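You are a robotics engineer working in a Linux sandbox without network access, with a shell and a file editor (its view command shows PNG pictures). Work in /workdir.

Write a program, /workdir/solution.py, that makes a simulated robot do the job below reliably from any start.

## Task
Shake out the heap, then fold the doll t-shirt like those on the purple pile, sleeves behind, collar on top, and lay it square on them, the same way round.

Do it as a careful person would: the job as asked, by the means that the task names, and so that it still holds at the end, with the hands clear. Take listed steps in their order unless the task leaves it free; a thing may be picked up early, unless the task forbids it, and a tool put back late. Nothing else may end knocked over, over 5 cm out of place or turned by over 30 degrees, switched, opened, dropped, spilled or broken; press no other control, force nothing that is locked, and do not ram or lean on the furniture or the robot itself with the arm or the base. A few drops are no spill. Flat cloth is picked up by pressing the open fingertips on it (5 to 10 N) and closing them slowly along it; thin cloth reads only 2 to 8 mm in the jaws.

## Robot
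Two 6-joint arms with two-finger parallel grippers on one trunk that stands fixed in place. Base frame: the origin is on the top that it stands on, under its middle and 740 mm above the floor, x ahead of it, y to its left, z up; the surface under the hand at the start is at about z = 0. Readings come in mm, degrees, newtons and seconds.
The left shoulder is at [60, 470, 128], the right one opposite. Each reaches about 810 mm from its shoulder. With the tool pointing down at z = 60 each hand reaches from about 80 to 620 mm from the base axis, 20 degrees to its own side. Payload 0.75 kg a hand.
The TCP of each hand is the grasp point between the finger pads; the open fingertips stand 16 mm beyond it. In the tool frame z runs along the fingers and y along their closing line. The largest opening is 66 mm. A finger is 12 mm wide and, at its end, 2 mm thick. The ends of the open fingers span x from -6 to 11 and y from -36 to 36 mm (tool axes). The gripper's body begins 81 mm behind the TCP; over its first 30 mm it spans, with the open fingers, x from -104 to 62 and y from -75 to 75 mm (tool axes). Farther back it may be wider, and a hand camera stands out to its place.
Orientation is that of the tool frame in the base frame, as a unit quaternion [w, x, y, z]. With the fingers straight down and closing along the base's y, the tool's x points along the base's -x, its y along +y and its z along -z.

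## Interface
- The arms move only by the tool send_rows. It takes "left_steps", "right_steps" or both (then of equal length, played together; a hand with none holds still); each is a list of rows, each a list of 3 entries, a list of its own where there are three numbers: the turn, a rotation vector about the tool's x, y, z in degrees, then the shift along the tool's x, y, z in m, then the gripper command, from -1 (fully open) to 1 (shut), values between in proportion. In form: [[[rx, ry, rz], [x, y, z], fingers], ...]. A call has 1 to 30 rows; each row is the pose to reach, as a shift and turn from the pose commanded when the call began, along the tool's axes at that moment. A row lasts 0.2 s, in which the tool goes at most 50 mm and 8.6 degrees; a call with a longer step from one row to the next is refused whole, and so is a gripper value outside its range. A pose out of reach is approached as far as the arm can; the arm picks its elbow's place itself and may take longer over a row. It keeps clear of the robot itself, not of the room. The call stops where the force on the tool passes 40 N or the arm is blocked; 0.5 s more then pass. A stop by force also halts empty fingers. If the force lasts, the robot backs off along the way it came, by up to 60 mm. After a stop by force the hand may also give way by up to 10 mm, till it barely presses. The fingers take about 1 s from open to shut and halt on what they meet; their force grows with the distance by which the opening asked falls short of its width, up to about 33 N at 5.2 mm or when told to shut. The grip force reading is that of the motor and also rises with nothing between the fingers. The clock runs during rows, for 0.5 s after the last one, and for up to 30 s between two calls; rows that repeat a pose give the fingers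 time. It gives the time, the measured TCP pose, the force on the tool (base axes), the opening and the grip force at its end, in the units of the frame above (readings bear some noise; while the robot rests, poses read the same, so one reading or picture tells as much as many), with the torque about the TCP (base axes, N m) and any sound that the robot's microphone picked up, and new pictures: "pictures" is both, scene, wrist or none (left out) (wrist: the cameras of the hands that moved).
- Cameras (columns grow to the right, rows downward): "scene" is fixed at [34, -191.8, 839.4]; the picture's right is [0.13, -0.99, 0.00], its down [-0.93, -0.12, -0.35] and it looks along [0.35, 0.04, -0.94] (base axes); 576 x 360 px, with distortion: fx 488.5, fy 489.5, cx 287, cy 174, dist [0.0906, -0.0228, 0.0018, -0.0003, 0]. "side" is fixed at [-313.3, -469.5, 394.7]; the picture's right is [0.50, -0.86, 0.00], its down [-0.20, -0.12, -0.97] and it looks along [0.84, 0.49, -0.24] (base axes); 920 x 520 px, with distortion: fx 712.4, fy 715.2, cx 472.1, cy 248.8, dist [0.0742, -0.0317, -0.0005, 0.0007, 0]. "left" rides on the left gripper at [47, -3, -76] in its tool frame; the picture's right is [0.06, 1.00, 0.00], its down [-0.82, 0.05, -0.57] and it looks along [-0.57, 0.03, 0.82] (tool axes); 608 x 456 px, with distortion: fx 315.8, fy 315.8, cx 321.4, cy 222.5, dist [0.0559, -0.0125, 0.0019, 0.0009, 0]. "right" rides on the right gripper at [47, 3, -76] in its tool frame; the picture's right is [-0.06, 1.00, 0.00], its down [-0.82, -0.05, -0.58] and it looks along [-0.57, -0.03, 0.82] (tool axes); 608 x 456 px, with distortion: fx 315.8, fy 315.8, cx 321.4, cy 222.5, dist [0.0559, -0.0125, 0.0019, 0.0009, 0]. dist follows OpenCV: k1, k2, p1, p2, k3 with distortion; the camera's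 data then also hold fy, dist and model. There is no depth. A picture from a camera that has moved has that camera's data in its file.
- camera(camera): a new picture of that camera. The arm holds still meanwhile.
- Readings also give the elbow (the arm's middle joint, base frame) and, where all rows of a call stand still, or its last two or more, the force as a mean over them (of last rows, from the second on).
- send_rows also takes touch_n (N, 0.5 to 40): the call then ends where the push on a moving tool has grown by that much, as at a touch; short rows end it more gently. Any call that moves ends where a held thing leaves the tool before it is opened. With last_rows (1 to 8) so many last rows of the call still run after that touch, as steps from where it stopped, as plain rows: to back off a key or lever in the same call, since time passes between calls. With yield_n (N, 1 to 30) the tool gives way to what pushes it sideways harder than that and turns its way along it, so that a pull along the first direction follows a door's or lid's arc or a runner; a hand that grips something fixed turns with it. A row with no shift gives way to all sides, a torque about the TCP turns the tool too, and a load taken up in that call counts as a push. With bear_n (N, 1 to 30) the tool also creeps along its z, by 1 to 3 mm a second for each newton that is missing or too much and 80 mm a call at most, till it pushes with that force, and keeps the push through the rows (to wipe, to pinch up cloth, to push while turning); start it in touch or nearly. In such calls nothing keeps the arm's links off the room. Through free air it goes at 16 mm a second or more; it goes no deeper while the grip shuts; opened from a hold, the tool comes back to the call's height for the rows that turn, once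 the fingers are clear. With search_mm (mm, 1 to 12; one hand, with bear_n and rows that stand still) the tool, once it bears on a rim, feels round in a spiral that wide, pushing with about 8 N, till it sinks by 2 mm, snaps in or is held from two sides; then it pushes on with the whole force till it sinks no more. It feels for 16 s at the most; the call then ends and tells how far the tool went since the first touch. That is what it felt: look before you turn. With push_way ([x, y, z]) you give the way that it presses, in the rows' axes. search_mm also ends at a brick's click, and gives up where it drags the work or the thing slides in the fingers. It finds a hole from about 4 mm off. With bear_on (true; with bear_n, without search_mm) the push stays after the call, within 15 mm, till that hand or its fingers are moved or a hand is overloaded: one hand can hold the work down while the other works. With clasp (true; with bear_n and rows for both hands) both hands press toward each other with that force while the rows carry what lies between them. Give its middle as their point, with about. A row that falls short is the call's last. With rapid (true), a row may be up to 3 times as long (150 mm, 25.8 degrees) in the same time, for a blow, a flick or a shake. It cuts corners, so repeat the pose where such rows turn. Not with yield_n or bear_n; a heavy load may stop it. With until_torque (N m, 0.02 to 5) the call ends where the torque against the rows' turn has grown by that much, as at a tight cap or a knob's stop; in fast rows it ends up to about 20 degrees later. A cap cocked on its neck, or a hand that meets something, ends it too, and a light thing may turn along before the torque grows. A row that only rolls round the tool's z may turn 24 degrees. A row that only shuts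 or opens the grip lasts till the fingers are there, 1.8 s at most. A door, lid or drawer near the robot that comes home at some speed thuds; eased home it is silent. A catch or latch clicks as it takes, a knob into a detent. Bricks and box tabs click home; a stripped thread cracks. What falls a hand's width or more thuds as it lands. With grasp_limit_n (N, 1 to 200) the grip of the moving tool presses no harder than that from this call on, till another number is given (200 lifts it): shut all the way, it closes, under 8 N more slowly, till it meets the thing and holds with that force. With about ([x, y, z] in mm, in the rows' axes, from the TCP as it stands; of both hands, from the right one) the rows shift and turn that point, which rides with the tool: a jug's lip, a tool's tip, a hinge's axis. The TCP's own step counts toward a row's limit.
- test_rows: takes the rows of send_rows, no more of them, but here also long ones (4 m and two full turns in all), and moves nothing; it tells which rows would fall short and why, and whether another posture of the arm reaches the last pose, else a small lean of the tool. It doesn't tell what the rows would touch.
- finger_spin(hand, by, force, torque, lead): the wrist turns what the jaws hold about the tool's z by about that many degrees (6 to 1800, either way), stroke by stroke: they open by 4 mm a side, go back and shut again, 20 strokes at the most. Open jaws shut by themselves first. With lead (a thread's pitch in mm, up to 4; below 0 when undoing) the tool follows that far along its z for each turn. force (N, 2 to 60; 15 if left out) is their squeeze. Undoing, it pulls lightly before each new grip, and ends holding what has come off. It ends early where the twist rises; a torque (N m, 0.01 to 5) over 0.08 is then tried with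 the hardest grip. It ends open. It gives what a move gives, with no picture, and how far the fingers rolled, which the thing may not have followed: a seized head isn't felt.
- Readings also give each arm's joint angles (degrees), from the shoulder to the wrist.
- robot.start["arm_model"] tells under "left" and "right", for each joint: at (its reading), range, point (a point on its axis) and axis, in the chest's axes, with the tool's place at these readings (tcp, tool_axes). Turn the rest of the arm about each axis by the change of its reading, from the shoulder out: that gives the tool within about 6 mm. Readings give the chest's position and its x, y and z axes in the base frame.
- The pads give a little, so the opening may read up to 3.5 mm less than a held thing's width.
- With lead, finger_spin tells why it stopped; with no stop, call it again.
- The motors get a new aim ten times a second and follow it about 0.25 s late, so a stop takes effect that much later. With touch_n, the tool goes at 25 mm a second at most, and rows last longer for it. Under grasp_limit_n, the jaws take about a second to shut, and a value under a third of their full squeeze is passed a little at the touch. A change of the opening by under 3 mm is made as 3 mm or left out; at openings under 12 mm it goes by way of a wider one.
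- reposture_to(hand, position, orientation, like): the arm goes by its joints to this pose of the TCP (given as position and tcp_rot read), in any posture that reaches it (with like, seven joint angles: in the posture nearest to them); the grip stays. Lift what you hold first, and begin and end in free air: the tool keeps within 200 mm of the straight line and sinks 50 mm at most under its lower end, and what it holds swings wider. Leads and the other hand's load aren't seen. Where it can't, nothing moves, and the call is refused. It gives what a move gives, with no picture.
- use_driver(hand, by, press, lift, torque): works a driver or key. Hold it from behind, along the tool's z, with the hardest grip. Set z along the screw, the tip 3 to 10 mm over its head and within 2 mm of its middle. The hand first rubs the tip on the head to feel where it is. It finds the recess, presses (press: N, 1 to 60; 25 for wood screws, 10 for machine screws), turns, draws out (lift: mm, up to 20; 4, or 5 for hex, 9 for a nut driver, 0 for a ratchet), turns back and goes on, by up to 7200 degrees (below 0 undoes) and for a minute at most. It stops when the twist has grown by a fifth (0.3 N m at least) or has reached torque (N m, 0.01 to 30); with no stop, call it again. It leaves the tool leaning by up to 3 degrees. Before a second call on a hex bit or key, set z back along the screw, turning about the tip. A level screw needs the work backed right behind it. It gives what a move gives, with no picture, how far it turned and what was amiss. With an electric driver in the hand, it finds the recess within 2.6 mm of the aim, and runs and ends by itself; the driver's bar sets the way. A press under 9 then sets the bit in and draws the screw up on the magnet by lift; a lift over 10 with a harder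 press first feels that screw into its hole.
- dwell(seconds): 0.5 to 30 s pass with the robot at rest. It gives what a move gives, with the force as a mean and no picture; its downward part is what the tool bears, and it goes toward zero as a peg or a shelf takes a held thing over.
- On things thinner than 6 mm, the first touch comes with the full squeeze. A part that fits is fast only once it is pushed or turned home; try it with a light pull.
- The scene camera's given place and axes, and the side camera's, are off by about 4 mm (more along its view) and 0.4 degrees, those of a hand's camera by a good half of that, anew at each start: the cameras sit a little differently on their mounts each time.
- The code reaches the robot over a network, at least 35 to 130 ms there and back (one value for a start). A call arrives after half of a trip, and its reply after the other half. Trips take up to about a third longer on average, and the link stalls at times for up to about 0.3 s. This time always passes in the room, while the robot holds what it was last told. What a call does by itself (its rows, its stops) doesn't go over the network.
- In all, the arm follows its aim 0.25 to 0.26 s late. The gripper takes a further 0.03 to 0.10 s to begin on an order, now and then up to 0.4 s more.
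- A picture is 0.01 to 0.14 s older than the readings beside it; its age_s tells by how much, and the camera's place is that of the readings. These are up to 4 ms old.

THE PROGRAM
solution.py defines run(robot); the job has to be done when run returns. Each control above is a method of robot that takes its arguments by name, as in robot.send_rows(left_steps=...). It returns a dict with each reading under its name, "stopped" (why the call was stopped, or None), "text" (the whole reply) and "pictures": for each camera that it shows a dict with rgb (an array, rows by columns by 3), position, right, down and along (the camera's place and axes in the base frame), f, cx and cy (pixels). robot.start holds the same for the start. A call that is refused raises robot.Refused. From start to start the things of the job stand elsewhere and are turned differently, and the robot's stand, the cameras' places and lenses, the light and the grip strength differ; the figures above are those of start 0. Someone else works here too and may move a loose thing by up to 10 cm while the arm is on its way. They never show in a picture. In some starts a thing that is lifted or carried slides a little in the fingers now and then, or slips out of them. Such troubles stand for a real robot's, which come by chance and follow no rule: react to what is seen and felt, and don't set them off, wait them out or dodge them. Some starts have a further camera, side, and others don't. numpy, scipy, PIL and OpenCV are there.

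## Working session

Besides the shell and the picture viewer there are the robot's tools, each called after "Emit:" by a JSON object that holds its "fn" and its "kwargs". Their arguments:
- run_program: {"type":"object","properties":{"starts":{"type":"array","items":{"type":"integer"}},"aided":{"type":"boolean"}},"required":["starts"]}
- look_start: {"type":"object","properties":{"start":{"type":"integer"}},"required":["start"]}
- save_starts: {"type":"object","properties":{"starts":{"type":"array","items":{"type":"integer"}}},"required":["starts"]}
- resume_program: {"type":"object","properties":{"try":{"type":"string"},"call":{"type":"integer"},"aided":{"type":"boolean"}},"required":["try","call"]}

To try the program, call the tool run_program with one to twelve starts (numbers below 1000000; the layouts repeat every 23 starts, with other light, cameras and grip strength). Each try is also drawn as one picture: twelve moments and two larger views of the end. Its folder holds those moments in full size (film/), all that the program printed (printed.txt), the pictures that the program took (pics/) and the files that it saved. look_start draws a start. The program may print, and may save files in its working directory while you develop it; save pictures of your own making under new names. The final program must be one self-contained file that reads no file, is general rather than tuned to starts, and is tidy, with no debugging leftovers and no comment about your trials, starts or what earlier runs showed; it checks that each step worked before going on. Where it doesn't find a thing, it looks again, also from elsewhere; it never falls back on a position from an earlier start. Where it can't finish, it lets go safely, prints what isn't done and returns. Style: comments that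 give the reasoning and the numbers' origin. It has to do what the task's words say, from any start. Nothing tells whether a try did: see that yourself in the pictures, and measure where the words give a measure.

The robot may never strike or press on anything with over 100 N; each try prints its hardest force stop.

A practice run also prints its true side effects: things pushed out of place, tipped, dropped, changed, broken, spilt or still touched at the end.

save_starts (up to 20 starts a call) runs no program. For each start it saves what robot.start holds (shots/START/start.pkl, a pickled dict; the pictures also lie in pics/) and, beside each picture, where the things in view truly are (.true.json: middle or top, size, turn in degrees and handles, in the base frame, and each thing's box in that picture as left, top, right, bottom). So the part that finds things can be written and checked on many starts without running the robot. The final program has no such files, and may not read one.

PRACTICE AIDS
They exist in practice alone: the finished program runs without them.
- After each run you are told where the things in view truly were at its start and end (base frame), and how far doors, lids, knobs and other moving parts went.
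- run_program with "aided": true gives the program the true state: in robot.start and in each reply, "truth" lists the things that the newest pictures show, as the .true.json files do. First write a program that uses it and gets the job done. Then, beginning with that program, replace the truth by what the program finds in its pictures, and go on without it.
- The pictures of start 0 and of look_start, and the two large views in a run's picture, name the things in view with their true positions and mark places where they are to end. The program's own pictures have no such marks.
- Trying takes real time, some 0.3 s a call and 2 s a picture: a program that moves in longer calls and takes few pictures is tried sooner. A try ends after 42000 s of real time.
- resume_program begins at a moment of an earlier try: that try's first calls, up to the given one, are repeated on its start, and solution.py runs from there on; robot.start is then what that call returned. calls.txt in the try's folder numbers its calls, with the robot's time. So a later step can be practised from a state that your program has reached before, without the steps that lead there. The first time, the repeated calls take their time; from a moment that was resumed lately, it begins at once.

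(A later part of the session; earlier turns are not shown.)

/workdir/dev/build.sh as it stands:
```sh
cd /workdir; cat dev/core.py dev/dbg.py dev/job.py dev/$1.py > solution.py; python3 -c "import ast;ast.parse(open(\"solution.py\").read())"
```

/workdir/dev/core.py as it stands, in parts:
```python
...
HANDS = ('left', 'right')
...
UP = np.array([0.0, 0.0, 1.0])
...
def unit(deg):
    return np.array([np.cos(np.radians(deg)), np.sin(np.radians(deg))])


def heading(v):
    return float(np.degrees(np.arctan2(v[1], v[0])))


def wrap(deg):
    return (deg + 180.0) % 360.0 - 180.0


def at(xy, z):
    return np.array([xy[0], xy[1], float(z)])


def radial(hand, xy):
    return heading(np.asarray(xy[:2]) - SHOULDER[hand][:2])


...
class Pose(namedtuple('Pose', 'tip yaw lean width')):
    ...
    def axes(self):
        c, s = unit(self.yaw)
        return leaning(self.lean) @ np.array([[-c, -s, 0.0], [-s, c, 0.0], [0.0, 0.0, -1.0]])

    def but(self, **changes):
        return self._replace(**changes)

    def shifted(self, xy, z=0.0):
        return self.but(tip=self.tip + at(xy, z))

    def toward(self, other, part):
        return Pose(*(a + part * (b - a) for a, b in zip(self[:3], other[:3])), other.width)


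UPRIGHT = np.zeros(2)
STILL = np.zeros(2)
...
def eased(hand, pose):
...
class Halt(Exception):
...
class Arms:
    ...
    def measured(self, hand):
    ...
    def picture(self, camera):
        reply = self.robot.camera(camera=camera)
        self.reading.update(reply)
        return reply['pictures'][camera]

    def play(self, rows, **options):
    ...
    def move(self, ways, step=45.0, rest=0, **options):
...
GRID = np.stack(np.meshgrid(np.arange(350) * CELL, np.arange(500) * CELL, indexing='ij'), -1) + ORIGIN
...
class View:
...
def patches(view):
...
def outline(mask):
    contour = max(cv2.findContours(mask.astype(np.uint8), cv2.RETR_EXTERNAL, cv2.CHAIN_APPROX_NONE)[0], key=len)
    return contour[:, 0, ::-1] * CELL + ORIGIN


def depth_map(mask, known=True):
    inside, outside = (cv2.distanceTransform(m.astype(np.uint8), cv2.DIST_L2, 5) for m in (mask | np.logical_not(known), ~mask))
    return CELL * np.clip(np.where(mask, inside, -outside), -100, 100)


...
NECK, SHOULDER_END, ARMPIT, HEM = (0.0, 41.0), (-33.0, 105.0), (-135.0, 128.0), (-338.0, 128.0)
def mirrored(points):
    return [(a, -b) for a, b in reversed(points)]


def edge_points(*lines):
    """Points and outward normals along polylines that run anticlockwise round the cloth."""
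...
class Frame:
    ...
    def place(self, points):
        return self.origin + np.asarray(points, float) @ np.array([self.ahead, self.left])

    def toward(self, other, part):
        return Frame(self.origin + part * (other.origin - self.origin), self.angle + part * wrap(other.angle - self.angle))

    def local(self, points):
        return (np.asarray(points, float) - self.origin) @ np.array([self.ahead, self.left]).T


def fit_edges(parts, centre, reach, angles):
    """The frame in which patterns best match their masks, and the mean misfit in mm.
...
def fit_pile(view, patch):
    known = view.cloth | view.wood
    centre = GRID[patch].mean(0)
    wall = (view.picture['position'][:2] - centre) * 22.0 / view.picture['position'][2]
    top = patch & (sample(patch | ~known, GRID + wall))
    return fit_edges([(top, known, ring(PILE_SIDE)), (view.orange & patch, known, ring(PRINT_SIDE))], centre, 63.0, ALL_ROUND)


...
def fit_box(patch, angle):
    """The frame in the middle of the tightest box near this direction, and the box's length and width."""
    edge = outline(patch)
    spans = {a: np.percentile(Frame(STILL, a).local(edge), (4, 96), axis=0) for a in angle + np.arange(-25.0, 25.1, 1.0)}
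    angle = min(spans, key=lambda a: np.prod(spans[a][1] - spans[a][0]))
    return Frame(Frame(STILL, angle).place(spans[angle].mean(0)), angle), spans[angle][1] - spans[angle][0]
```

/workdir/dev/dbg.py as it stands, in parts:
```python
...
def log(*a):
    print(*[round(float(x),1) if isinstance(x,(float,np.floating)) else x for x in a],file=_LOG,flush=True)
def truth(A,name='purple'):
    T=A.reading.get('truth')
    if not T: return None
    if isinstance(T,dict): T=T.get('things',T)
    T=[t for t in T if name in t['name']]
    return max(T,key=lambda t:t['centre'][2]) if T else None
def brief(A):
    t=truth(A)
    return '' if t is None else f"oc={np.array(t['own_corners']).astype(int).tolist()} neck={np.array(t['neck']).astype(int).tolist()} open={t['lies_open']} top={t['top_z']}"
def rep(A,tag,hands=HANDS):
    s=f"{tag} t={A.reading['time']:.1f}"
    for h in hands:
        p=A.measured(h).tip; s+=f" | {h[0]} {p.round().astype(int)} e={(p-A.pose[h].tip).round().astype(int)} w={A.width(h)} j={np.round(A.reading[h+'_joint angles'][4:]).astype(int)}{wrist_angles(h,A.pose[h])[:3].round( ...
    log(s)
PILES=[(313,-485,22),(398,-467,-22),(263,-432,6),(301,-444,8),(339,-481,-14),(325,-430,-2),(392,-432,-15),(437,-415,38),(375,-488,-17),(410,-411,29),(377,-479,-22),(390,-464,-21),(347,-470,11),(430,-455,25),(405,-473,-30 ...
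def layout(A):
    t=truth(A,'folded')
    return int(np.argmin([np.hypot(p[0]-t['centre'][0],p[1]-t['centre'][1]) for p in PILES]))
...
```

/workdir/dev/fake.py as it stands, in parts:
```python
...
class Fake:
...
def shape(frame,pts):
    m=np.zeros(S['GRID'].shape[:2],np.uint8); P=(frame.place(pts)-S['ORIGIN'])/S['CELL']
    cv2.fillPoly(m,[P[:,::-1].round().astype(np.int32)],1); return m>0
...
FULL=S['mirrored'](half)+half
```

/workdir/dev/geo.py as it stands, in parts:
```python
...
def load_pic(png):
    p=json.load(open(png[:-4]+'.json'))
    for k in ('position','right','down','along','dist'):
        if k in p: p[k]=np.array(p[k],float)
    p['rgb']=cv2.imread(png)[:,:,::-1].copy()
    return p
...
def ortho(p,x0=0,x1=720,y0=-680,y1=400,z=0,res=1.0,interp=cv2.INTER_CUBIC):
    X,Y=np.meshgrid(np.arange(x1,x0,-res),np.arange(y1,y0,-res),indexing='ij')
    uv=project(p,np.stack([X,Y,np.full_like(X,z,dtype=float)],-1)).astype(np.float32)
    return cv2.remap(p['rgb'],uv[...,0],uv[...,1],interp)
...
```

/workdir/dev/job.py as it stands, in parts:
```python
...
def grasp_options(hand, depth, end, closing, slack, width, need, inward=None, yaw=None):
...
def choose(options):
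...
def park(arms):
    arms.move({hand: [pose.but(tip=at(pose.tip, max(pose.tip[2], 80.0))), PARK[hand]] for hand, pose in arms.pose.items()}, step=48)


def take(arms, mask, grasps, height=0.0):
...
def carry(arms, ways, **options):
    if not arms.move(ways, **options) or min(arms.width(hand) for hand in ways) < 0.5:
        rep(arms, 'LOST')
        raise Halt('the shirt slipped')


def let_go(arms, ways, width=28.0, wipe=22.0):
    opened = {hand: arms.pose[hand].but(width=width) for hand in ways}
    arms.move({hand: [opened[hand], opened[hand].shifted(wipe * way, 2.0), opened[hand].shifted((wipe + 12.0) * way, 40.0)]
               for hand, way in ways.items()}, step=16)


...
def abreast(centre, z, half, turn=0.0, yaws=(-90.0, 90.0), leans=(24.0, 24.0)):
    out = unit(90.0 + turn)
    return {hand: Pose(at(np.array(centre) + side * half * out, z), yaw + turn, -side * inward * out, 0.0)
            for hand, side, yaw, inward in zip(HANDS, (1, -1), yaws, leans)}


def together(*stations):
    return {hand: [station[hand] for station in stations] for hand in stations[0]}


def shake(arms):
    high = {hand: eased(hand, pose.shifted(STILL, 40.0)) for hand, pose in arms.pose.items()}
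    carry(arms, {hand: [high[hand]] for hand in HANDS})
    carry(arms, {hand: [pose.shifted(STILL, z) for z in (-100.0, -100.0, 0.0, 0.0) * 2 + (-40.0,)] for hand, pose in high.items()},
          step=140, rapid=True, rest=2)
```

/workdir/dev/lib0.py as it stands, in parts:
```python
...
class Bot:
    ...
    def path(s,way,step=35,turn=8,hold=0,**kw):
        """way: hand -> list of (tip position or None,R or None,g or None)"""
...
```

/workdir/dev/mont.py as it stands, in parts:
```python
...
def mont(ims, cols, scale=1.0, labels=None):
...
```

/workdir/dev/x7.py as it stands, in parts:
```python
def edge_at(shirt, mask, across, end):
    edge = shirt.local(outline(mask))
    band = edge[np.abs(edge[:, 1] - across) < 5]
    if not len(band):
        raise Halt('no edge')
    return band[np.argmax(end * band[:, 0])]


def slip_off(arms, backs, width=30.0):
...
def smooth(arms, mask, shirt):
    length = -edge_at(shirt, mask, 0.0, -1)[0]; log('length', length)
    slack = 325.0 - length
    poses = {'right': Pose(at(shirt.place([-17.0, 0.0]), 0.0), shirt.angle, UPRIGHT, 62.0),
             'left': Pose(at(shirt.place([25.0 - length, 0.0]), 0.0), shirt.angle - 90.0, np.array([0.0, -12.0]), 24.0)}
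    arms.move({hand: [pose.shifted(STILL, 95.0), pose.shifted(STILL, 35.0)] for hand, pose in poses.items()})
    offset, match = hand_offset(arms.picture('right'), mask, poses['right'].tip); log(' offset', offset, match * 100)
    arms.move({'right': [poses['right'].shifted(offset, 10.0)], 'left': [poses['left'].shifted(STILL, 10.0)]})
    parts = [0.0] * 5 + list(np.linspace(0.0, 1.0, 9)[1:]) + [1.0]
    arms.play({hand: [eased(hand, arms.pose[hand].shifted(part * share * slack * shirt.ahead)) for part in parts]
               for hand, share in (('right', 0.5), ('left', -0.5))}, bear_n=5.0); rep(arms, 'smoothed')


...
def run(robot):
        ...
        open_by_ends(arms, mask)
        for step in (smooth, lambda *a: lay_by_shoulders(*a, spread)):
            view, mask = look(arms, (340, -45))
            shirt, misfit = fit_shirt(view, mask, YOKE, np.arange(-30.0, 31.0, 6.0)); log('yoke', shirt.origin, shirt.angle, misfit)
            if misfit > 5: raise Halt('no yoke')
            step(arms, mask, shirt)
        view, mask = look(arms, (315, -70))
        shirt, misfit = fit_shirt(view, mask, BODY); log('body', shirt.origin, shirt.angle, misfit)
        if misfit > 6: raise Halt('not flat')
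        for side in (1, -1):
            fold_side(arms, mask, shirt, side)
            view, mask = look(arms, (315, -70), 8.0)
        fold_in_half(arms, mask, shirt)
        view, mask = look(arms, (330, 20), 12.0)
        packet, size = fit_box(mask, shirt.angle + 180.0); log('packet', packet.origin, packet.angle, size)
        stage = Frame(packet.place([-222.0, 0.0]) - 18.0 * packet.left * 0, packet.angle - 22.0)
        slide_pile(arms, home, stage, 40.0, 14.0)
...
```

View /workdir/view/a.png

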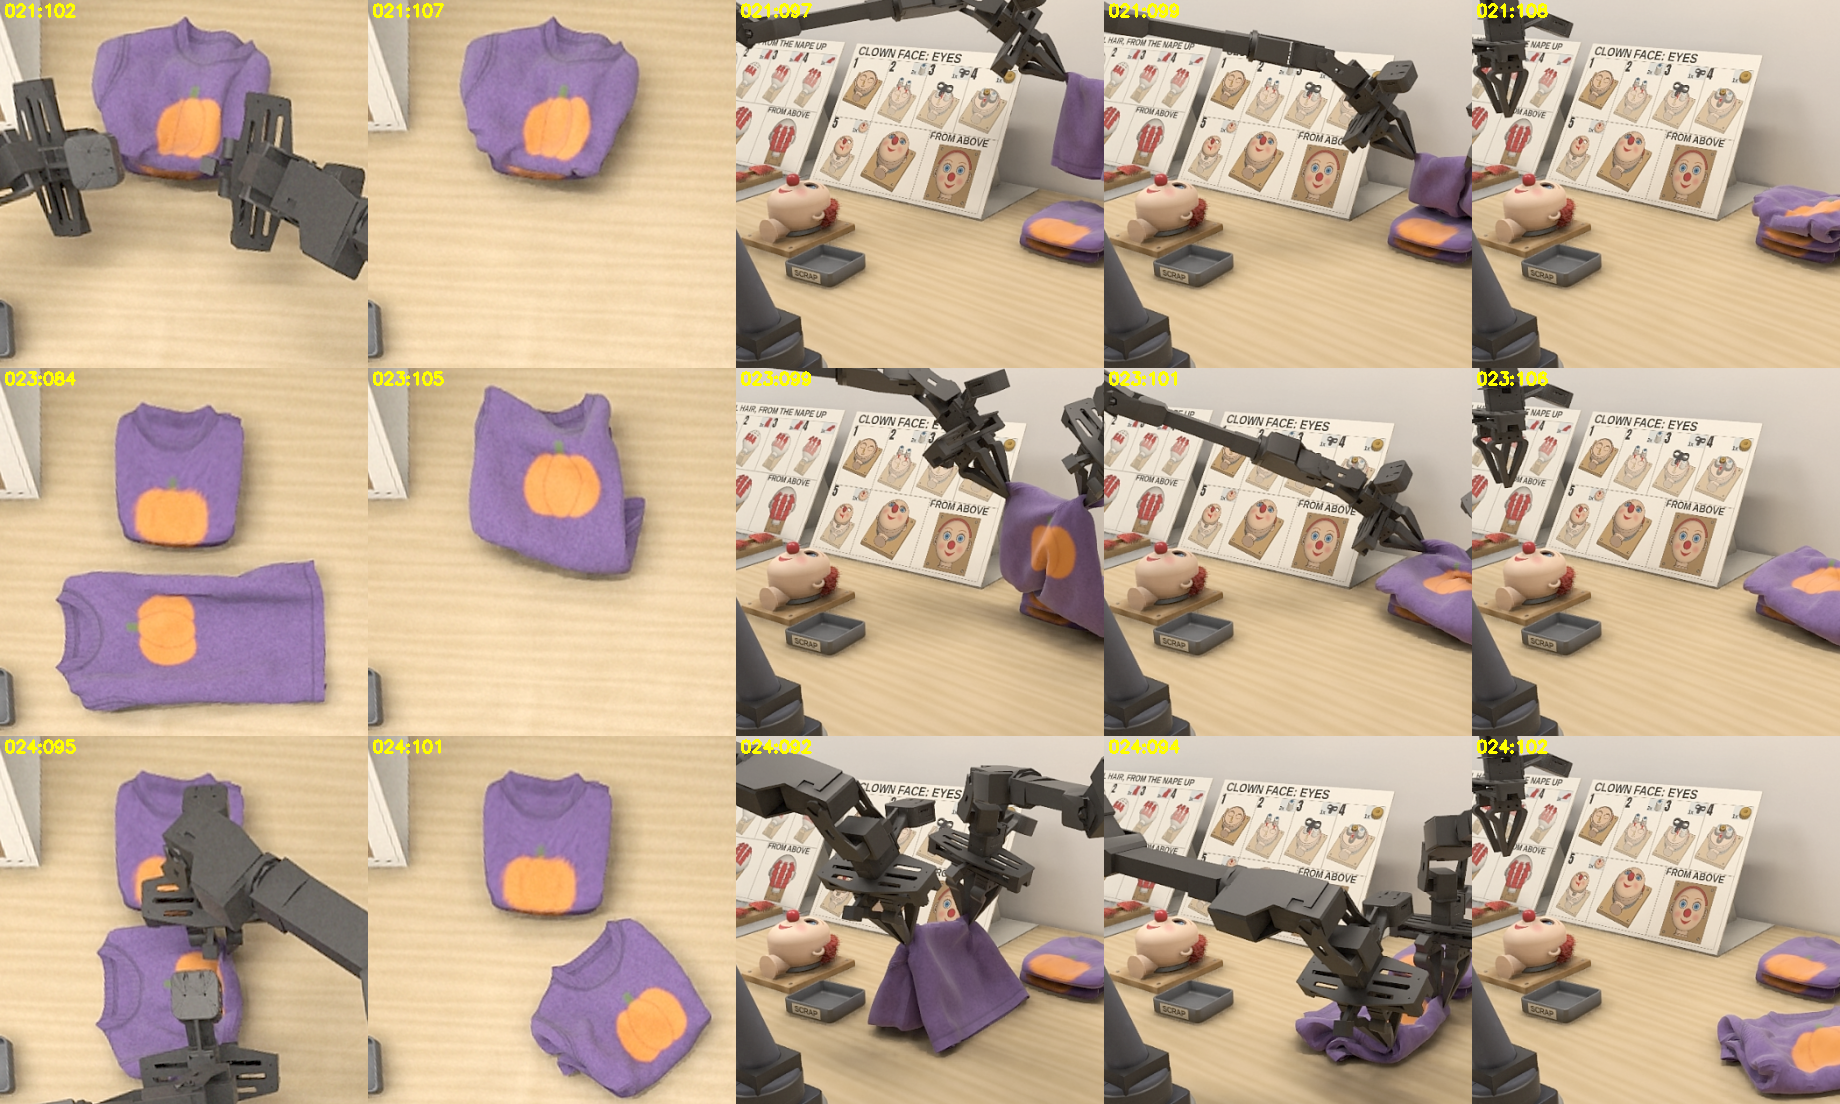

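```bash
cd /workdir
python3 - <<'E'
import sys,glob,json
sys.path.insert(0,'dev')
from geo import *; from mont import mont
ims=[];lab=[]
for s in (0,4,9,15,19,25):
    im=ortho(load_pic(f'shots/{s}/pics/000_scene.png'),0,740,-640,340,0,2.2)[:,:,::-1]; im=np.ascontiguousarray((255*(im/255.)**.7).astype(np.uint8))
    for x in range(100,741,100): cv2.line(im,(0,int((740-x)/2.2)),(8,int((740-x)/2.2)),(0,0,255),1)
    for x in (690,): cv2.line(im,(0,int((740-x)/2.2)),(999,int((740-x)/2.2)),(0,0,255),1)
    cv2.line(im,(int(340/2.2),0),(int(340/2.2),999),(0,160,0),1); cv2.line(im,(int(215/2.2),0),(int(215/2.2),999),(0,160,0),1)
    ims.append(im); lab.append(str(s))
cv2.imwrite('view/a.png',mont(ims,3,1,lab))
seen={}
for s in range(26):
    for f in glob.glob(f'shots/{s}/pics/*.true.json'):
        t=json.load(open(f));t=t.get('things',t) if isinstance(t,dict) else t
        for x in t:
            if 'shirt' not in x['name']: seen.setdefault(x['name'],set()).add((tuple(np.round(x.get('centre',[0,0])[:2]).astype(int).tolist()),tuple(np.round(x.get('size',[0])).astype(int).tolist())))
for k,v in seen.items(): print(k,len(v),sorted(v)[:2],sorted(v)[-1])
E
cat dev/f7.py dev/fake.py
```

```text
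scrap tray 2 [((235, 200), (85, 70, 22)), ((285, 200), (85, 70, 22))] ((285, 200), (85, 70, 22))
blue eye 4 [((314, 317), (24, 24, 35)), ((314, 353), (24, 24, 35))] ((364, 353), (24, 24, 35))
leaflet 1 [((589, 335), (420, 193, 265))] ((589, 335), (420, 193, 265))
eye clamp 1 [((301, 335), (64, 53, 9))] ((301, 335), (64, 53, 9))
from fake import *
import sys
n=int(sys.argv[1])
R=Fake(n); A=S['Arms'](R); F=S['Frame']; S['hand_offset']=lambda *a:(np.zeros(2),1.); park=lambda:S['park'](A)
park(); v=S['View'](R.start['pictures']['scene']); m=max(S['patches'](v),key=lambda p:S['GRID'][p].mean(0)[1])
S['open_by_ends'](A,m); park()
SH=[(max(a,-215),b) for a,b in FULL]; g=F((445,-70),0)
S['smooth'](A,shape(g,SH),g); park(); g=F((500,-70),0)
f=(F((295.0, -220.0), -108.0), F((300.0, -228.0), -102.0))[n % 2]
S['lay_by_shoulders'](A,shape(g,FULL),g,f); park()
P=S['PILES'][n]; P=F(P[:2],P[2])
for side in (1,-1): S['fold_side'](A,shape(f,FULL),f,side); park()
S['fold_in_half'](A,shape(f,[(0,41),(-28,82),(-338,78),(-338,-78),(-28,-82),(0,-41)]),f); park()
k=F(f.place([-260,0]),f.angle+180); st=F(k.place([-222,0]),k.angle-22)
S['slide_pile'](A,P,st,40.,14.); park()
S['drag_onto'](A,shape(k,[(88,82),(-88,82),(-88,-82),(88,-82)]),k,(176,164),st); park()
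S['slide_pile'](A,st,P,65.,12.); park()
print('sim',R.t); print(open('log.txt').read())
"""Kinematic dry run with synthetic pictures: checks code paths, reach and clearances."""
import sys,pickle,os,time,numpy as np,cv2
from scipy.spatial.transform import Rotation as Rot
os.chdir('/tmp'); src=open('/workdir/solution.py').read(); S={}; exec(compile(src,'solution.py','exec'),S)
class Fake:
    class Refused(Exception): pass
    def __init__(s,n):
        s.start=pickle.load(open(f'/workdir/shots/{n}/start.pkl','rb')); s.r={k:v for k,v in s.start.items() if k!='truth'}; s.t=0
    def send_rows(s,**k):
        for h in ('left','right'):
            rows=k.get(h+'_steps')
            if not rows: continue
            assert len(rows)<=30
            w,x,y,z=s.r[h+'_tcp_rot']; R=Rot.from_quat([x,y,z,w]); p=np.array(s.r[h+'_position']); lp,lR=p,R; m=3 if k.get('rapid') else 1
            for rv,d,g in rows:
                q=p+R.apply(np.array(d)*1000); Q=R*Rot.from_rotvec(np.radians(rv))
                assert np.linalg.norm(q-lp)<=50*m and np.degrees((lR.inv()*Q).magnitude())<=8.6*m,(h,np.linalg.norm(q-lp),np.degrees((lR.inv()*Q).magnitude()))
                lp,lR=q,Q
            if 'bear_n' in k: lp=lp-[0,0,7]
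            x,y,z,w=lR.as_quat(); s.r[h+'_position']=lp.tolist(); s.r[h+'_tcp_rot']=[w,x,y,z]; s.r[h+'_grip_width']=max(3,33*(1-g)); n=len(rows)
        s.t+=.2*n+.6
        return dict(s.r,stopped=None,text='',time=s.t)
    def camera(s,camera): return dict(s.r,time=s.t,pictures={camera:s.start['pictures'].get(camera)})
def shape(frame,pts):
    m=np.zeros(S['GRID'].shape[:2],np.uint8); P=(frame.place(pts)-S['ORIGIN'])/S['CELL']
    cv2.fillPoly(m,[P[:,::-1].round().astype(np.int32)],1); return m>0
half=[(-9,18),(0,41),(-33,105),(-75,203),(-146,176),(-135,128),(-338,128)]
FULL=S['mirrored'](half)+half
```

View /workdir/view/a.png

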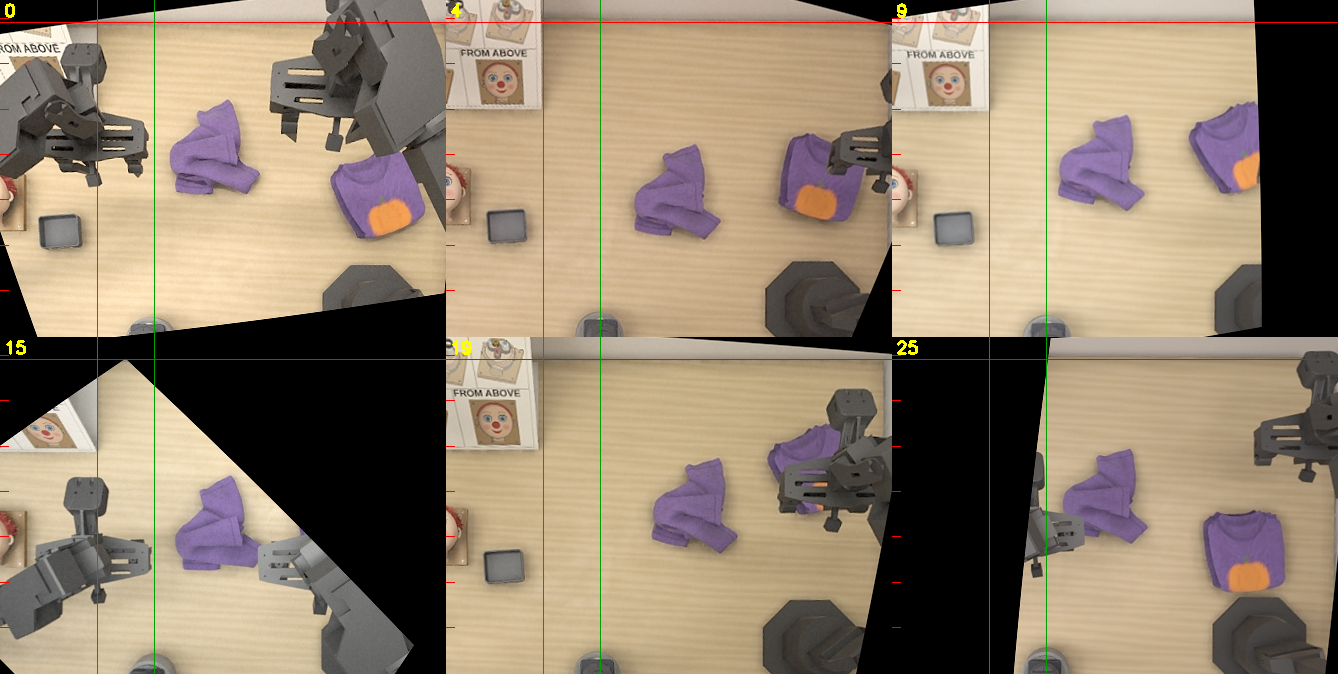

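```bash
cd /workdir; cat > dev/x8.py <<'E'


LENGTH = -HEM[0]
SPREAD = Frame((330.0, 98.0), 75.0)
RUNWAY = Frame((640.0, 20.0), 15.0)
COLLAR_LINE = mirrored([(-9.0, 18.0), NECK, (-20.0, 74.0)]) + [(-9.0, 18.0), NECK, (-20.0, 74.0)]


def fit_near(view, patch, line, guess, reach, swing):
    pattern = edge_points(line)
    return fit_edges([(patch, view.cloth | view.wood, pattern)], guess.place(pattern[0].mean(0)), reach, guess.angle + np.arange(-swing, swing + 1.0, 6.0))


def fit_lying(view, patch, guess, left=HEM[1], right=HEM[1]):
    """The shirt's frame (origin between the neck's points), its length, and the misfits of collar and hem."""
    collar, top = fit_near(view, patch, COLLAR_LINE, guess, 42.0, 18.0)
    length = -edge_at(Frame(collar.origin, guess.angle), patch, 0.0, -1)[0]
    skirt, bottom = fit_near(view, patch, [(70.0, left), (0.0, left), (0.0, -right), (70.0, -right)],
                             Frame(collar.origin - length * guess.ahead, guess.angle), 56.0, 18.0)
    axis = collar.origin - skirt.origin
    log('lying', collar.origin, collar.angle, top, '|', skirt.origin, skirt.angle, bottom, '|', heading(axis), np.linalg.norm(axis))
    return Frame(collar.origin, heading(axis)), float(np.linalg.norm(axis)), max(top, bottom)


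def open_by_ends(arms, mask):
    edge = outline(mask)
    spans = np.linalg.norm(edge[:, None] - edge, axis=-1)
    ends = sorted(edge[list(np.unravel_index(spans.argmax(), spans.shape))], key=lambda p: -p[1])
    depth = depth_map(mask)
    take(arms, mask, choose({hand: grasp_options(hand, depth, end, 0.0, 90.0, 42.0, 38.0, yaw=radial(hand, end)) for hand, end in zip(HANDS, ends)}))
    left, right = (arms.pose[hand] for hand in HANDS)
    top = abreast((320, -45), 380, 172)
    carry(arms, {'right': [right.shifted(STILL, 70.0), abreast((360, -45), 250, 125)['right'], abreast((330, -45), 380, 125)['right'], top['right']],
                 'left': [left.shifted(STILL, 22.0), abreast((330, -45), 25, 70)['left'], abreast((330, -45), 115, 75)['left'], top['left']]})
    shake(arms); rep(arms, 'shaken')
    way = [abreast((310, -70), 340, 172, part * SPREAD.angle, leans=(12.0, 12.0)) for part in (0.33, 0.67)]
    way += [abreast(SPREAD.place([v, 0]), z, half, SPREAD.angle, leans=(-4.0, 0.0))
            for v, z, half in ((-205, 300, 172), (-197, 230, 172), (8, 100, 172), (-95, 12, 176))]
    carry(arms, together(*way)); rep(arms, 'laid')
    let_go(arms, {'left': SPREAD.left, 'right': -SPREAD.left}, wipe=5.0)


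def press_and_slide(arms, stations, force):
    """stations: for each hand, poses a row apart; the first is 10 mm above the touch."""
    down = np.mean([poses[0].axes.T @ -UP for poses in stations.values()], axis=0)
    arms.move({hand: [poses[0].shifted(STILL, 75.0), poses[0]] for hand, poses in stations.items()})
    return arms.play({hand: [eased(hand, pose) for pose in poses[:1] * 4 + poses + poses[-1:]] for hand, poses in stations.items()},
                     bear_n=force, push_way=(down / np.linalg.norm(down)).tolist())


def smooth(arms, shirt, length, extra):
    holder = Pose(at(shirt.place([-28.0, 0.0]), 10.0), shirt.angle - 180.0, -22.0 * shirt.ahead, 62.0)
    wiper = Pose(at(shirt.place([32.0 - length, 0.0]), 10.0), shirt.angle, 22.0 * shirt.ahead, 62.0)
    pulls = np.arange(0.0, LENGTH - length + extra + 6.0, 12.0)
    press_and_slide(arms, {'left': [holder] * len(pulls), 'right': [wiper.shifted(-pull * shirt.ahead) for pull in pulls]}, 5.0); rep(arms, 'smoothed')


def tuck(arms, mask, shirt, length, side, lines, top):
    depth, out = depth_map(mask), side * shirt.left
    spots = {'left': (-42.0, lines[0]), 'right': (18.0 - length, lines[1])}
    offsets = take(arms, mask, choose({hand: grasp_options(hand, depth, shirt.place([v, side * u]), shirt.angle + 90, 0.0, 40.0, 36.0, None, shirt.angle - turn)
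                                       for (hand, (v, u)), turn in zip(spots.items(), (180.0, 0.0))}))
    ways = {}
    for hand, apart in zip(HANDS, (3.0, -3.0 - max(0.0, LENGTH - length))):
        pose = arms.pose[hand]
        v, u = shirt.local(arms.measured(hand).tip[:2] - offsets[hand]); log(' from', hand, v, u)
        ways[hand] = [pose.but(tip=at(shirt.place([v + apart, u + side * du]) + offsets[hand], z), lean=pose.lean - roll * out)
                      for du, z, roll in ((-30, 40, 0), (-0.9 * top, 0.85 * top, 10), (-top - 10, top, 25), (-0.85 * top, 0.85 * top, 30), (-52, 55, 40), (-24, 24, 45), (-16, 16, 45))]
    carry(arms, {hand: way[:3] for hand, way in ways.items()}, step=25)
    carry(arms, {hand: way[3:] for hand, way in ways.items()}, step=20); rep(arms, 'tucked')
    slip_off(arms, {hand: out for hand in HANDS})


def slide_strip(arms, shirt, goal):
    frames = [shirt.toward(goal, part) for part in np.linspace(0.0, 1.0, 22)]
    press_and_slide(arms, {hand: [Pose(at(frame.place([v, 0.0]), z), frame.angle + turn, UPRIGHT, 30.0) for frame in frames]
                           for hand, v, z, turn in (('left', -62.0, 18.0, -90.0), ('right', -280.0, 12.0, 90.0))}, 5.0); rep(arms, 'turned')


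def snap(arms):
    if 'side' in arms.robot.start['pictures']: arms.picture('side')


def slide_pile(arms, route, top, force):
    frames = [route[0]]
    for a, b in zip(route, route[1:]):
        count = int(max(np.linalg.norm(b.origin - a.origin) / 18.0, abs(wrap(b.angle - a.angle)) / 4.0)) + 1
        frames += [a.toward(b, (k + 1) / count) for k in range(count)]
    poses = [Pose(at(frame.origin, top + 10.0), frame.angle, UPRIGHT, 66.0) for frame in frames]
    arms.move({'right': [poses[0].shifted(STILL, 80.0), poses[0]]})
    arms.play({'right': [eased('right', poses[0])] * 7}, bear_n=force); rep(arms, 'pressed', ['right'])
    for first in range(1, len(poses), 29):
        sunk = arms.pose['right'].tip[2] - top - 10.0
        part = poses[first:first + 29]
        arms.play({'right': [eased('right', pose.shifted(STILL, sunk)) for pose in part + part[-1:]]}, bear_n=force)
    rep(arms, 'slid', ['right'])
    arms.move({'right': [poses[-1].shifted(STILL, 70.0)]})


def piles(arms):
    T=arms.reading.get('truth',[]); T=T.get('things',T) if isinstance(T,dict) else T
    log('PILES',[(t['centre'],t['yaw']+90) for t in T if 'folded' in t['name']])


def halve_onto(arms, mask, shirt, pile, high):
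    edge, depth = shirt.local(outline(mask)), depth_map(mask)
    band = edge[np.abs(edge[:, 0] + 184.0) < 10][:, 1]
    spots = {'left': band.max() - 22.0, 'right': band.min() + 22.0}; log('band', band.min(), band.max())
    offsets = take(arms, mask, choose({hand: grasp_options(hand, depth, shirt.place([-184.0, u]), shirt.angle, 0.0, 44.0, 40.0, None, shirt.angle - np.sign(u) * 90.0)
                                       for hand, u in spots.items()}), 8.0)
    start = dict(arms.pose)
    grips = {hand: shirt.local(arms.measured(hand).tip[:2] - offsets[hand]) for hand in HANDS}; log(' grips', grips)
    end = Frame(pile.place([-76.0 + 184.0, -np.mean([band.min(), band.max()])]), pile.angle)

    def station(part, z):
        frame = shirt.toward(end, part)
        turn = wrap(frame.angle - shirt.angle)
        return {hand: Pose(at(frame.place(grips[hand] * [1.0, 1.05]) + offsets[hand], z), pose.yaw + turn, pose.lean @ np.array([unit(turn), unit(turn + 90.0)]), 0.0)
                for hand, pose in start.items()}
    carry(arms, together(station(0.04, 32), station(0.22, 0.8 * high), station(0.45, high)), step=22); rep(arms, 'third'); snap(arms)
    carry(arms, together(station(0.72, high + 5)), step=22); snap(arms)
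    carry(arms, together(station(0.93, 85), station(1.0, 64)), step=22, rest=1); rep(arms, 'dragged'); snap(arms); arms.picture('left'); arms.picture('right')
    opened = {hand: pose.but(width=26.0) for hand, pose in arms.pose.items()}
    arms.move({hand: [pose, pose.shifted(-10.0 * pile.ahead, 12.0), pose.shifted(-12.0 * pile.ahead, 55.0)] for hand, pose in opened.items()}, step=12)


def survey(arms, near, height=3.0, without=None):
    park(arms)
    view = View(arms.picture('scene'), height); log('LOOK', brief(arms))
    if without is not None:
        hidden = (np.abs(without.local(GRID)) < (104.0, 100.0)).all(-1)
        for name in ('cloth', 'purple', 'orange', 'wood'): setattr(view, name, getattr(view, name) & ~hidden)
    return view, min(patches(view), key=lambda patch: np.linalg.norm(GRID[patch].mean(0) - near))


def run(robot):
    arms = Arms(robot); n = layout(arms); log('layout', n)
    home = Frame(PILES[n][:2], PILES[n][2])
    lines = ((84.0, 76.0), (80.0, 68.0))[n % 2]; high = (78.0, 105.0)[n // 2 % 2]
    try:
        view, mask = survey(arms, truth(arms)['centre'][:2])
        open_by_ends(arms, mask)
        shirt = SPREAD
        for attempt in range(3):
            view, mask = survey(arms, shirt.place([-120, 0]), 3.0, home)
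            shirt, length, misfit = fit_lying(view, mask, shirt)
            if misfit > 7: raise Halt('not flat')
            if length > 322 or attempt == 2: break
            smooth(arms, shirt, length, 24.0)
        tuck(arms, mask, shirt, length, -1, lines, 125.0)
        view, mask = survey(arms, shirt.place([-160, 0]), 5.0, home)
        shirt, length, misfit = fit_lying(view, mask, shirt, right=lines[1] + 6)
        tuck(arms, mask, shirt, length, 1, lines, 125.0)
        view, mask = survey(arms, shirt.place([-160, 0]), 8.0, home)
        shirt, length, misfit = fit_lying(view, mask, shirt, lines[1] + 6, lines[1] + 6)
        slide_strip(arms, shirt, RUNWAY)
        view, mask = survey(arms, RUNWAY.place([-160, 0]), 8.0, home); snap(arms)
        shirt, length, misfit = fit_lying(view, mask, RUNWAY, lines[1] + 6, lines[1] + 6)
        stage = Frame(shirt.place([-length - 104.0, 0.0]), shirt.angle)
        via = Frame(stage.place([-5.0, -185.0]), stage.angle)
        slide_pile(arms, [home, via, stage], 40.0, 12.0)
        park(arms); view = View(arms.picture('scene'), 33.0); piles(arms)
        patch = view.cloth & (np.abs(stage.local(GRID)) < (104.0, 120.0)).all(-1)
        pile, misfit = fit_pile(view, patch); log('pile', stage.origin, stage.angle, pile.origin, pile.angle, misfit)
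        if abs(wrap(pile.angle - stage.angle)) > 25: pile = stage
        halve_onto(arms, mask, shirt, pile, high)
        view, mask = survey(arms, stage.origin, 50.0); piles(arms); snap(arms)
        final, size = fit_box(mask, pile.angle); log('final', pile.local(final.origin), wrap(final.angle - pile.angle), size)
        slide_pile(arms, [pile, via, home], 66.0, 12.0)
        arms.move({'right': [Pose(np.array([420.0, -150.0, 200.0]), 45.0, UPRIGHT, 44.0)]}); arms.picture('scene'); log(brief(arms)); piles(arms)
    except Halt as why:
        print('halt', why); log('HALT', why)
E
cat > dev/f8.py <<'E'
from fake import *
import sys
n=int(sys.argv[1])
R=Fake(n); A=S['Arms'](R); F=S['Frame']; S['hand_offset']=lambda *a:(np.zeros(2),1.); park=lambda:S['park'](A); log=S['log']
park(); v=S['View'](R.start['pictures']['scene']); m=max(S['patches'](v),key=lambda p:S['GRID'][p].mean(0)[1])
S['open_by_ends'](A,m); park(); f=S['SPREAD']
S['smooth'](A,f,210.,24.); park()
for side in (-1,1): S['tuck'](A,shape(f,FULL),f,335.,side,(84,76),125.); park()
g=S['RUNWAY']; S['slide_strip'](A,f,g); park()
P=S['PILES'][n]; P=F(P[:2],P[2]); st=F(g.place([-442,0]),g.angle); via=F(st.place([-5,-185]),st.angle)
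S['slide_pile'](A,[P,via,st],40.,14.); park()
S['halve_onto'](A,shape(g,[(0,41),(-22,82),(-338,78),(-338,-78),(-22,-82),(0,-41)]),g,st,78.); park()
S['slide_pile'](A,[st,via,P],65.,12.); park()
print('sim',R.t); print(open('log.txt').read())
E
sh dev/build.sh x8; cd dev; python3 f8.py 2 | cut -c1-210
```

```text
Traceback (most recent call last):
  File "/workdir/dev/f8.py", line 8, in <module>
    for side in (-1,1): S['tuck'](A,shape(f,FULL),f,335.,side,(84,76),125.); park()
                        ~~~~~~~~~^^^^^^^^^^^^^^^^^^^^^^^^^^^^^^^^^^^^^^^^^^
  File "solution.py", line 598, in tuck
    slip_off(arms, {hand: out for hand in HANDS})
    ^^^^^^^^
NameError: name 'slip_off' is not defined
```

```bash
cd /workdir/dev; cat > t1.py <<'E'
from fake import *
import glob,sys
sys.path.insert(0,'/workdir/dev')
from geo import load_pic; from mont import mont
ims=[];lab=[];F=S['Frame']
cases=[(f'025_start{s}',k,F((445+45*(k-2),-45),0)) for s in (0,1,2,3,10,12,20) for k in (2,3)]
for d,k,g in cases:
    fs=sorted(glob.glob(f'/workdir/runs/{d}/pics/*_scene.png'))
    v=S['View'](load_pic(fs[k])); m=min(S['patches'](v),key=lambda p:np.linalg.norm(S['GRID'][p].mean(0)-[340,-45]))
    t=time.time(); f,L,mis=S['fit_lying'](v,m,g); t=time.time()-t
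    im=np.ascontiguousarray((255*(v.rgb/255)**.7).astype(np.uint8)[...,::-1])
    for line in (S['COLLAR_LINE'],[(0,0),(-L,0)],[(-L+70,128),(-L,128),(-L,-128),(-L+70,-128)]):
        P=(f.place(line)-S['ORIGIN'])/2; cv2.polylines(im,[P[:,::-1].round().astype(np.int32)],False,(0,255,0),1)
    ims.append(np.ascontiguousarray(im[70:270,190:430][::-1,::-1])); lab.append(f'{d[9:]} {mis:.1f} {L:.0f}')
cv2.imwrite('/workdir/view/a.png',mont(ims,7,1,lab)); print(t)
E
python3 t1.py
```

```text
Traceback (most recent call last):
  File "/workdir/dev/t1.py", line 10, in <module>
    t=time.time(); f,L,mis=S['fit_lying'](v,m,g); t=time.time()-t
                           ~~~~~~~~~~~~~~^^^^^^^
  File "solution.py", line 544, in fit_lying
    length = -edge_at(Frame(collar.origin, guess.angle), patch, 0.0, -1)[0]
              ^^^^^^^
NameError: name 'edge_at' is not defined
```

View /workdir/view/a.png

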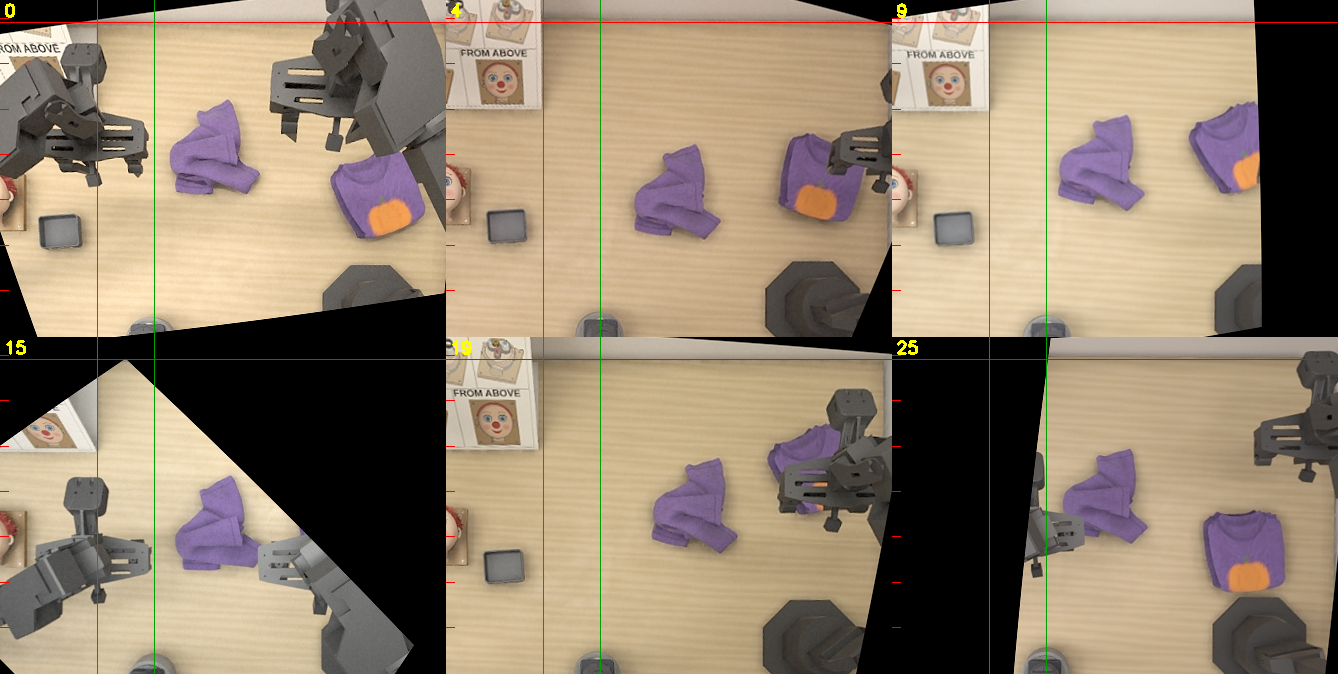

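```bash
cd /workdir; sed -n '/^def edge_at/,/^def open_by_ends/p' dev/x7.py | sed '$d' > /tmp/h.py; (echo; echo; cat /tmp/h.py) >> dev/job.py; sh dev/build.sh x8; cd dev; python3 f8.py 2 | cut -c1-210; python3 t1.py
```

```text
sim 140.4
 grasp left [318. -62.] -20.0 [14.1 -5.1] 26.3
 grasp right [ 470. -170.] 20.0 [-4.7 -1.7] 28.0
 offset left [0. 0.] 100.0
 offset right [0. 0.] 100.0
pinch t=9.4 | l [316 -55   3] e=[0 0 7] w=3 j=[ 0 86  0][ 12  63 -53] | r [ 470 -175    3] e=[0 0 7] w=3 j=[  0 113  35][ 1 74 15]
shaken t=18.6 | l [320 127 387] e=[0 0 7] w=3 j=[ 0 86  0][-18  92  41] | r [ 320 -217  387] e=[0 0 7] w=3 j=[  0 113  35][ 21 105 -50]
   ROOM left -5.5 [110.8 -55.5 300. ] -15.0 [ -1.6 -22.4]
laid t=24.6 | l [135  52  19] e=[0 0 7] w=3 j=[ 0 86  0][ -4  61 -61] | r [475 -39  19] e=[0 0 7] w=3 j=[  0 113  35][   0   76 -119]
   NEAR -1.0 [322.8  71.   85. ] [283.9 -73.9  85. ]
   NEAR -1.0 [322.8  71.   10. ] [283.9 -73.9  10. ]
smoothed t=39.4 | l [323  71  10] e=[0 0 7] w=62.0 j=[ 0 86  0][-26  46  73] | r [ 244 -225   10] e=[0 0 7] w=62.0 j=[  0 113  35][ 27  23 -53]
 grasp left [400.3  35.7] -105.0 [-1.3 -4.8] 1.6
 grasp right [ 321.4 -227.9] 75.0 [2.6 9.7] 1.1
 offset left [0. 0.] 100.0
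 offset right [0. 0.] 100.0
pinch t=50.4 | l [395  40  10] e=[0 0 7] w=3 j=[ 0 86  0][-4 70 56] | r [ 315 -230   10] e=[0 0 7] w=3 j=[  0 113  35][  9  40 -42]
 from left -39.6 -77.6
 from right -320.7 -70.4
tucked t=55.8 | l [380  47  23] e=[0 0 7] w=3 j=[ 0 86  0][-29  98  64] | r [ 298 -232   23] e=[0 0 7] w=3 j=[  0 113  35][ 35  82 -67]
 grasp left [238.   79.2] -105.0 [-1.3 -4.8] 1.2
 grasp right [ 174.5 -188.5] 75.0 [2.6 9.7] 0.3
 offset left [0. 0.] 100.0
 offset right [0. 0.] 100.0
pinch t=68.8 | l [233  84  10] e=[0 0 7] w=3 j=[ 0 86  0][-4 52 43] | r [ 169 -191   10] e=[0 0 7] w=3 j=[  0 113  35][ 2 35 -9]
 from left -39.1 89.9
 from right -321.2 80.4
tucked t=74.2 | l [249  82  23] e=[0 0 7] w=3 j=[ 0 86  0][ 66  42 -29] | r [ 183 -201   23] e=[0 0 7] w=3 j=[  0 113  35][-56  59  62]
turned t=91.6 | l [580   4  18] e=[0 0 7] w=30.0 j=[ 0 86  0][ 0 45 33] | r [370 -52  12] e=[0 0 7] w=30.0 j=[  0 113  35][  0  70 -52]
pressed t=99.4 | r [ 263 -432   50] e=[0 0 7] w=66.0 j=[  0 113  35][ 0 55  5]
slid t=104.2 | r [213 -94  43] e=[0 0 7] w=66.0 j=[  0 113  35][ 0 61 53]
band -79.9 80.9
 grasp left [447.   29.3] -75.0 [  9.1 -33.8] 4.4
 grasp right [477.3 -83.6] 105.0 [-9.1 33.8] 5.5
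 offset left [0. 0.] 100.0
 offset right [0. 0.] 100.0
pinch t=116.2 | l [448  37  18] e=[0 0 7] w=3 j=[ 0 86  0][-35  34  59] | r [480 -89  18] e=[0 0 7] w=3 j=[  0 113  35][ 39  62 -92]
 grips {'left': array([-181.3,   65.8]), 'right': array([-182.7,  -63.5])}
third t=118.8 | l [302   1  85] e=[0 0 7] w=3 j=[ 0 86  0][-19  29  30] | r [ 336 -131   85] e=[0 0 7] w=3 j=[  0 113  35][ 42  54 -93]
   ROOM left 7.9 [124.5 -47.1  64. ] -75.0 [  9.1 -33.8]
dragged t=122.4 | l [124 -47  71] e=[0 0 7] w=3 j=[ 0 86  0][ 14  24 -22] | r [ 158 -179   71] e=[0 0 7] w=3 j=[  0 113  35][ 48  37 -88]
   ROOM left 19.4 [112.9 -50.2 119. ] -75.0 [  9.1 -33.8]
   ROOM left 19.4 [112.9 -50.2 119. ] -75.0 [  9.1 -33.8]
pressed t=133.2 | r [213 -94  75] e=[0 0 7] w=66.0 j=[  0 113  35][ 0 66 53]
slid t=138.0 | r [ 263 -432   68] e=[0 0 7] w=66.0 j=[  0 113  35][ 0 59  5]

0.03226280212402344
```

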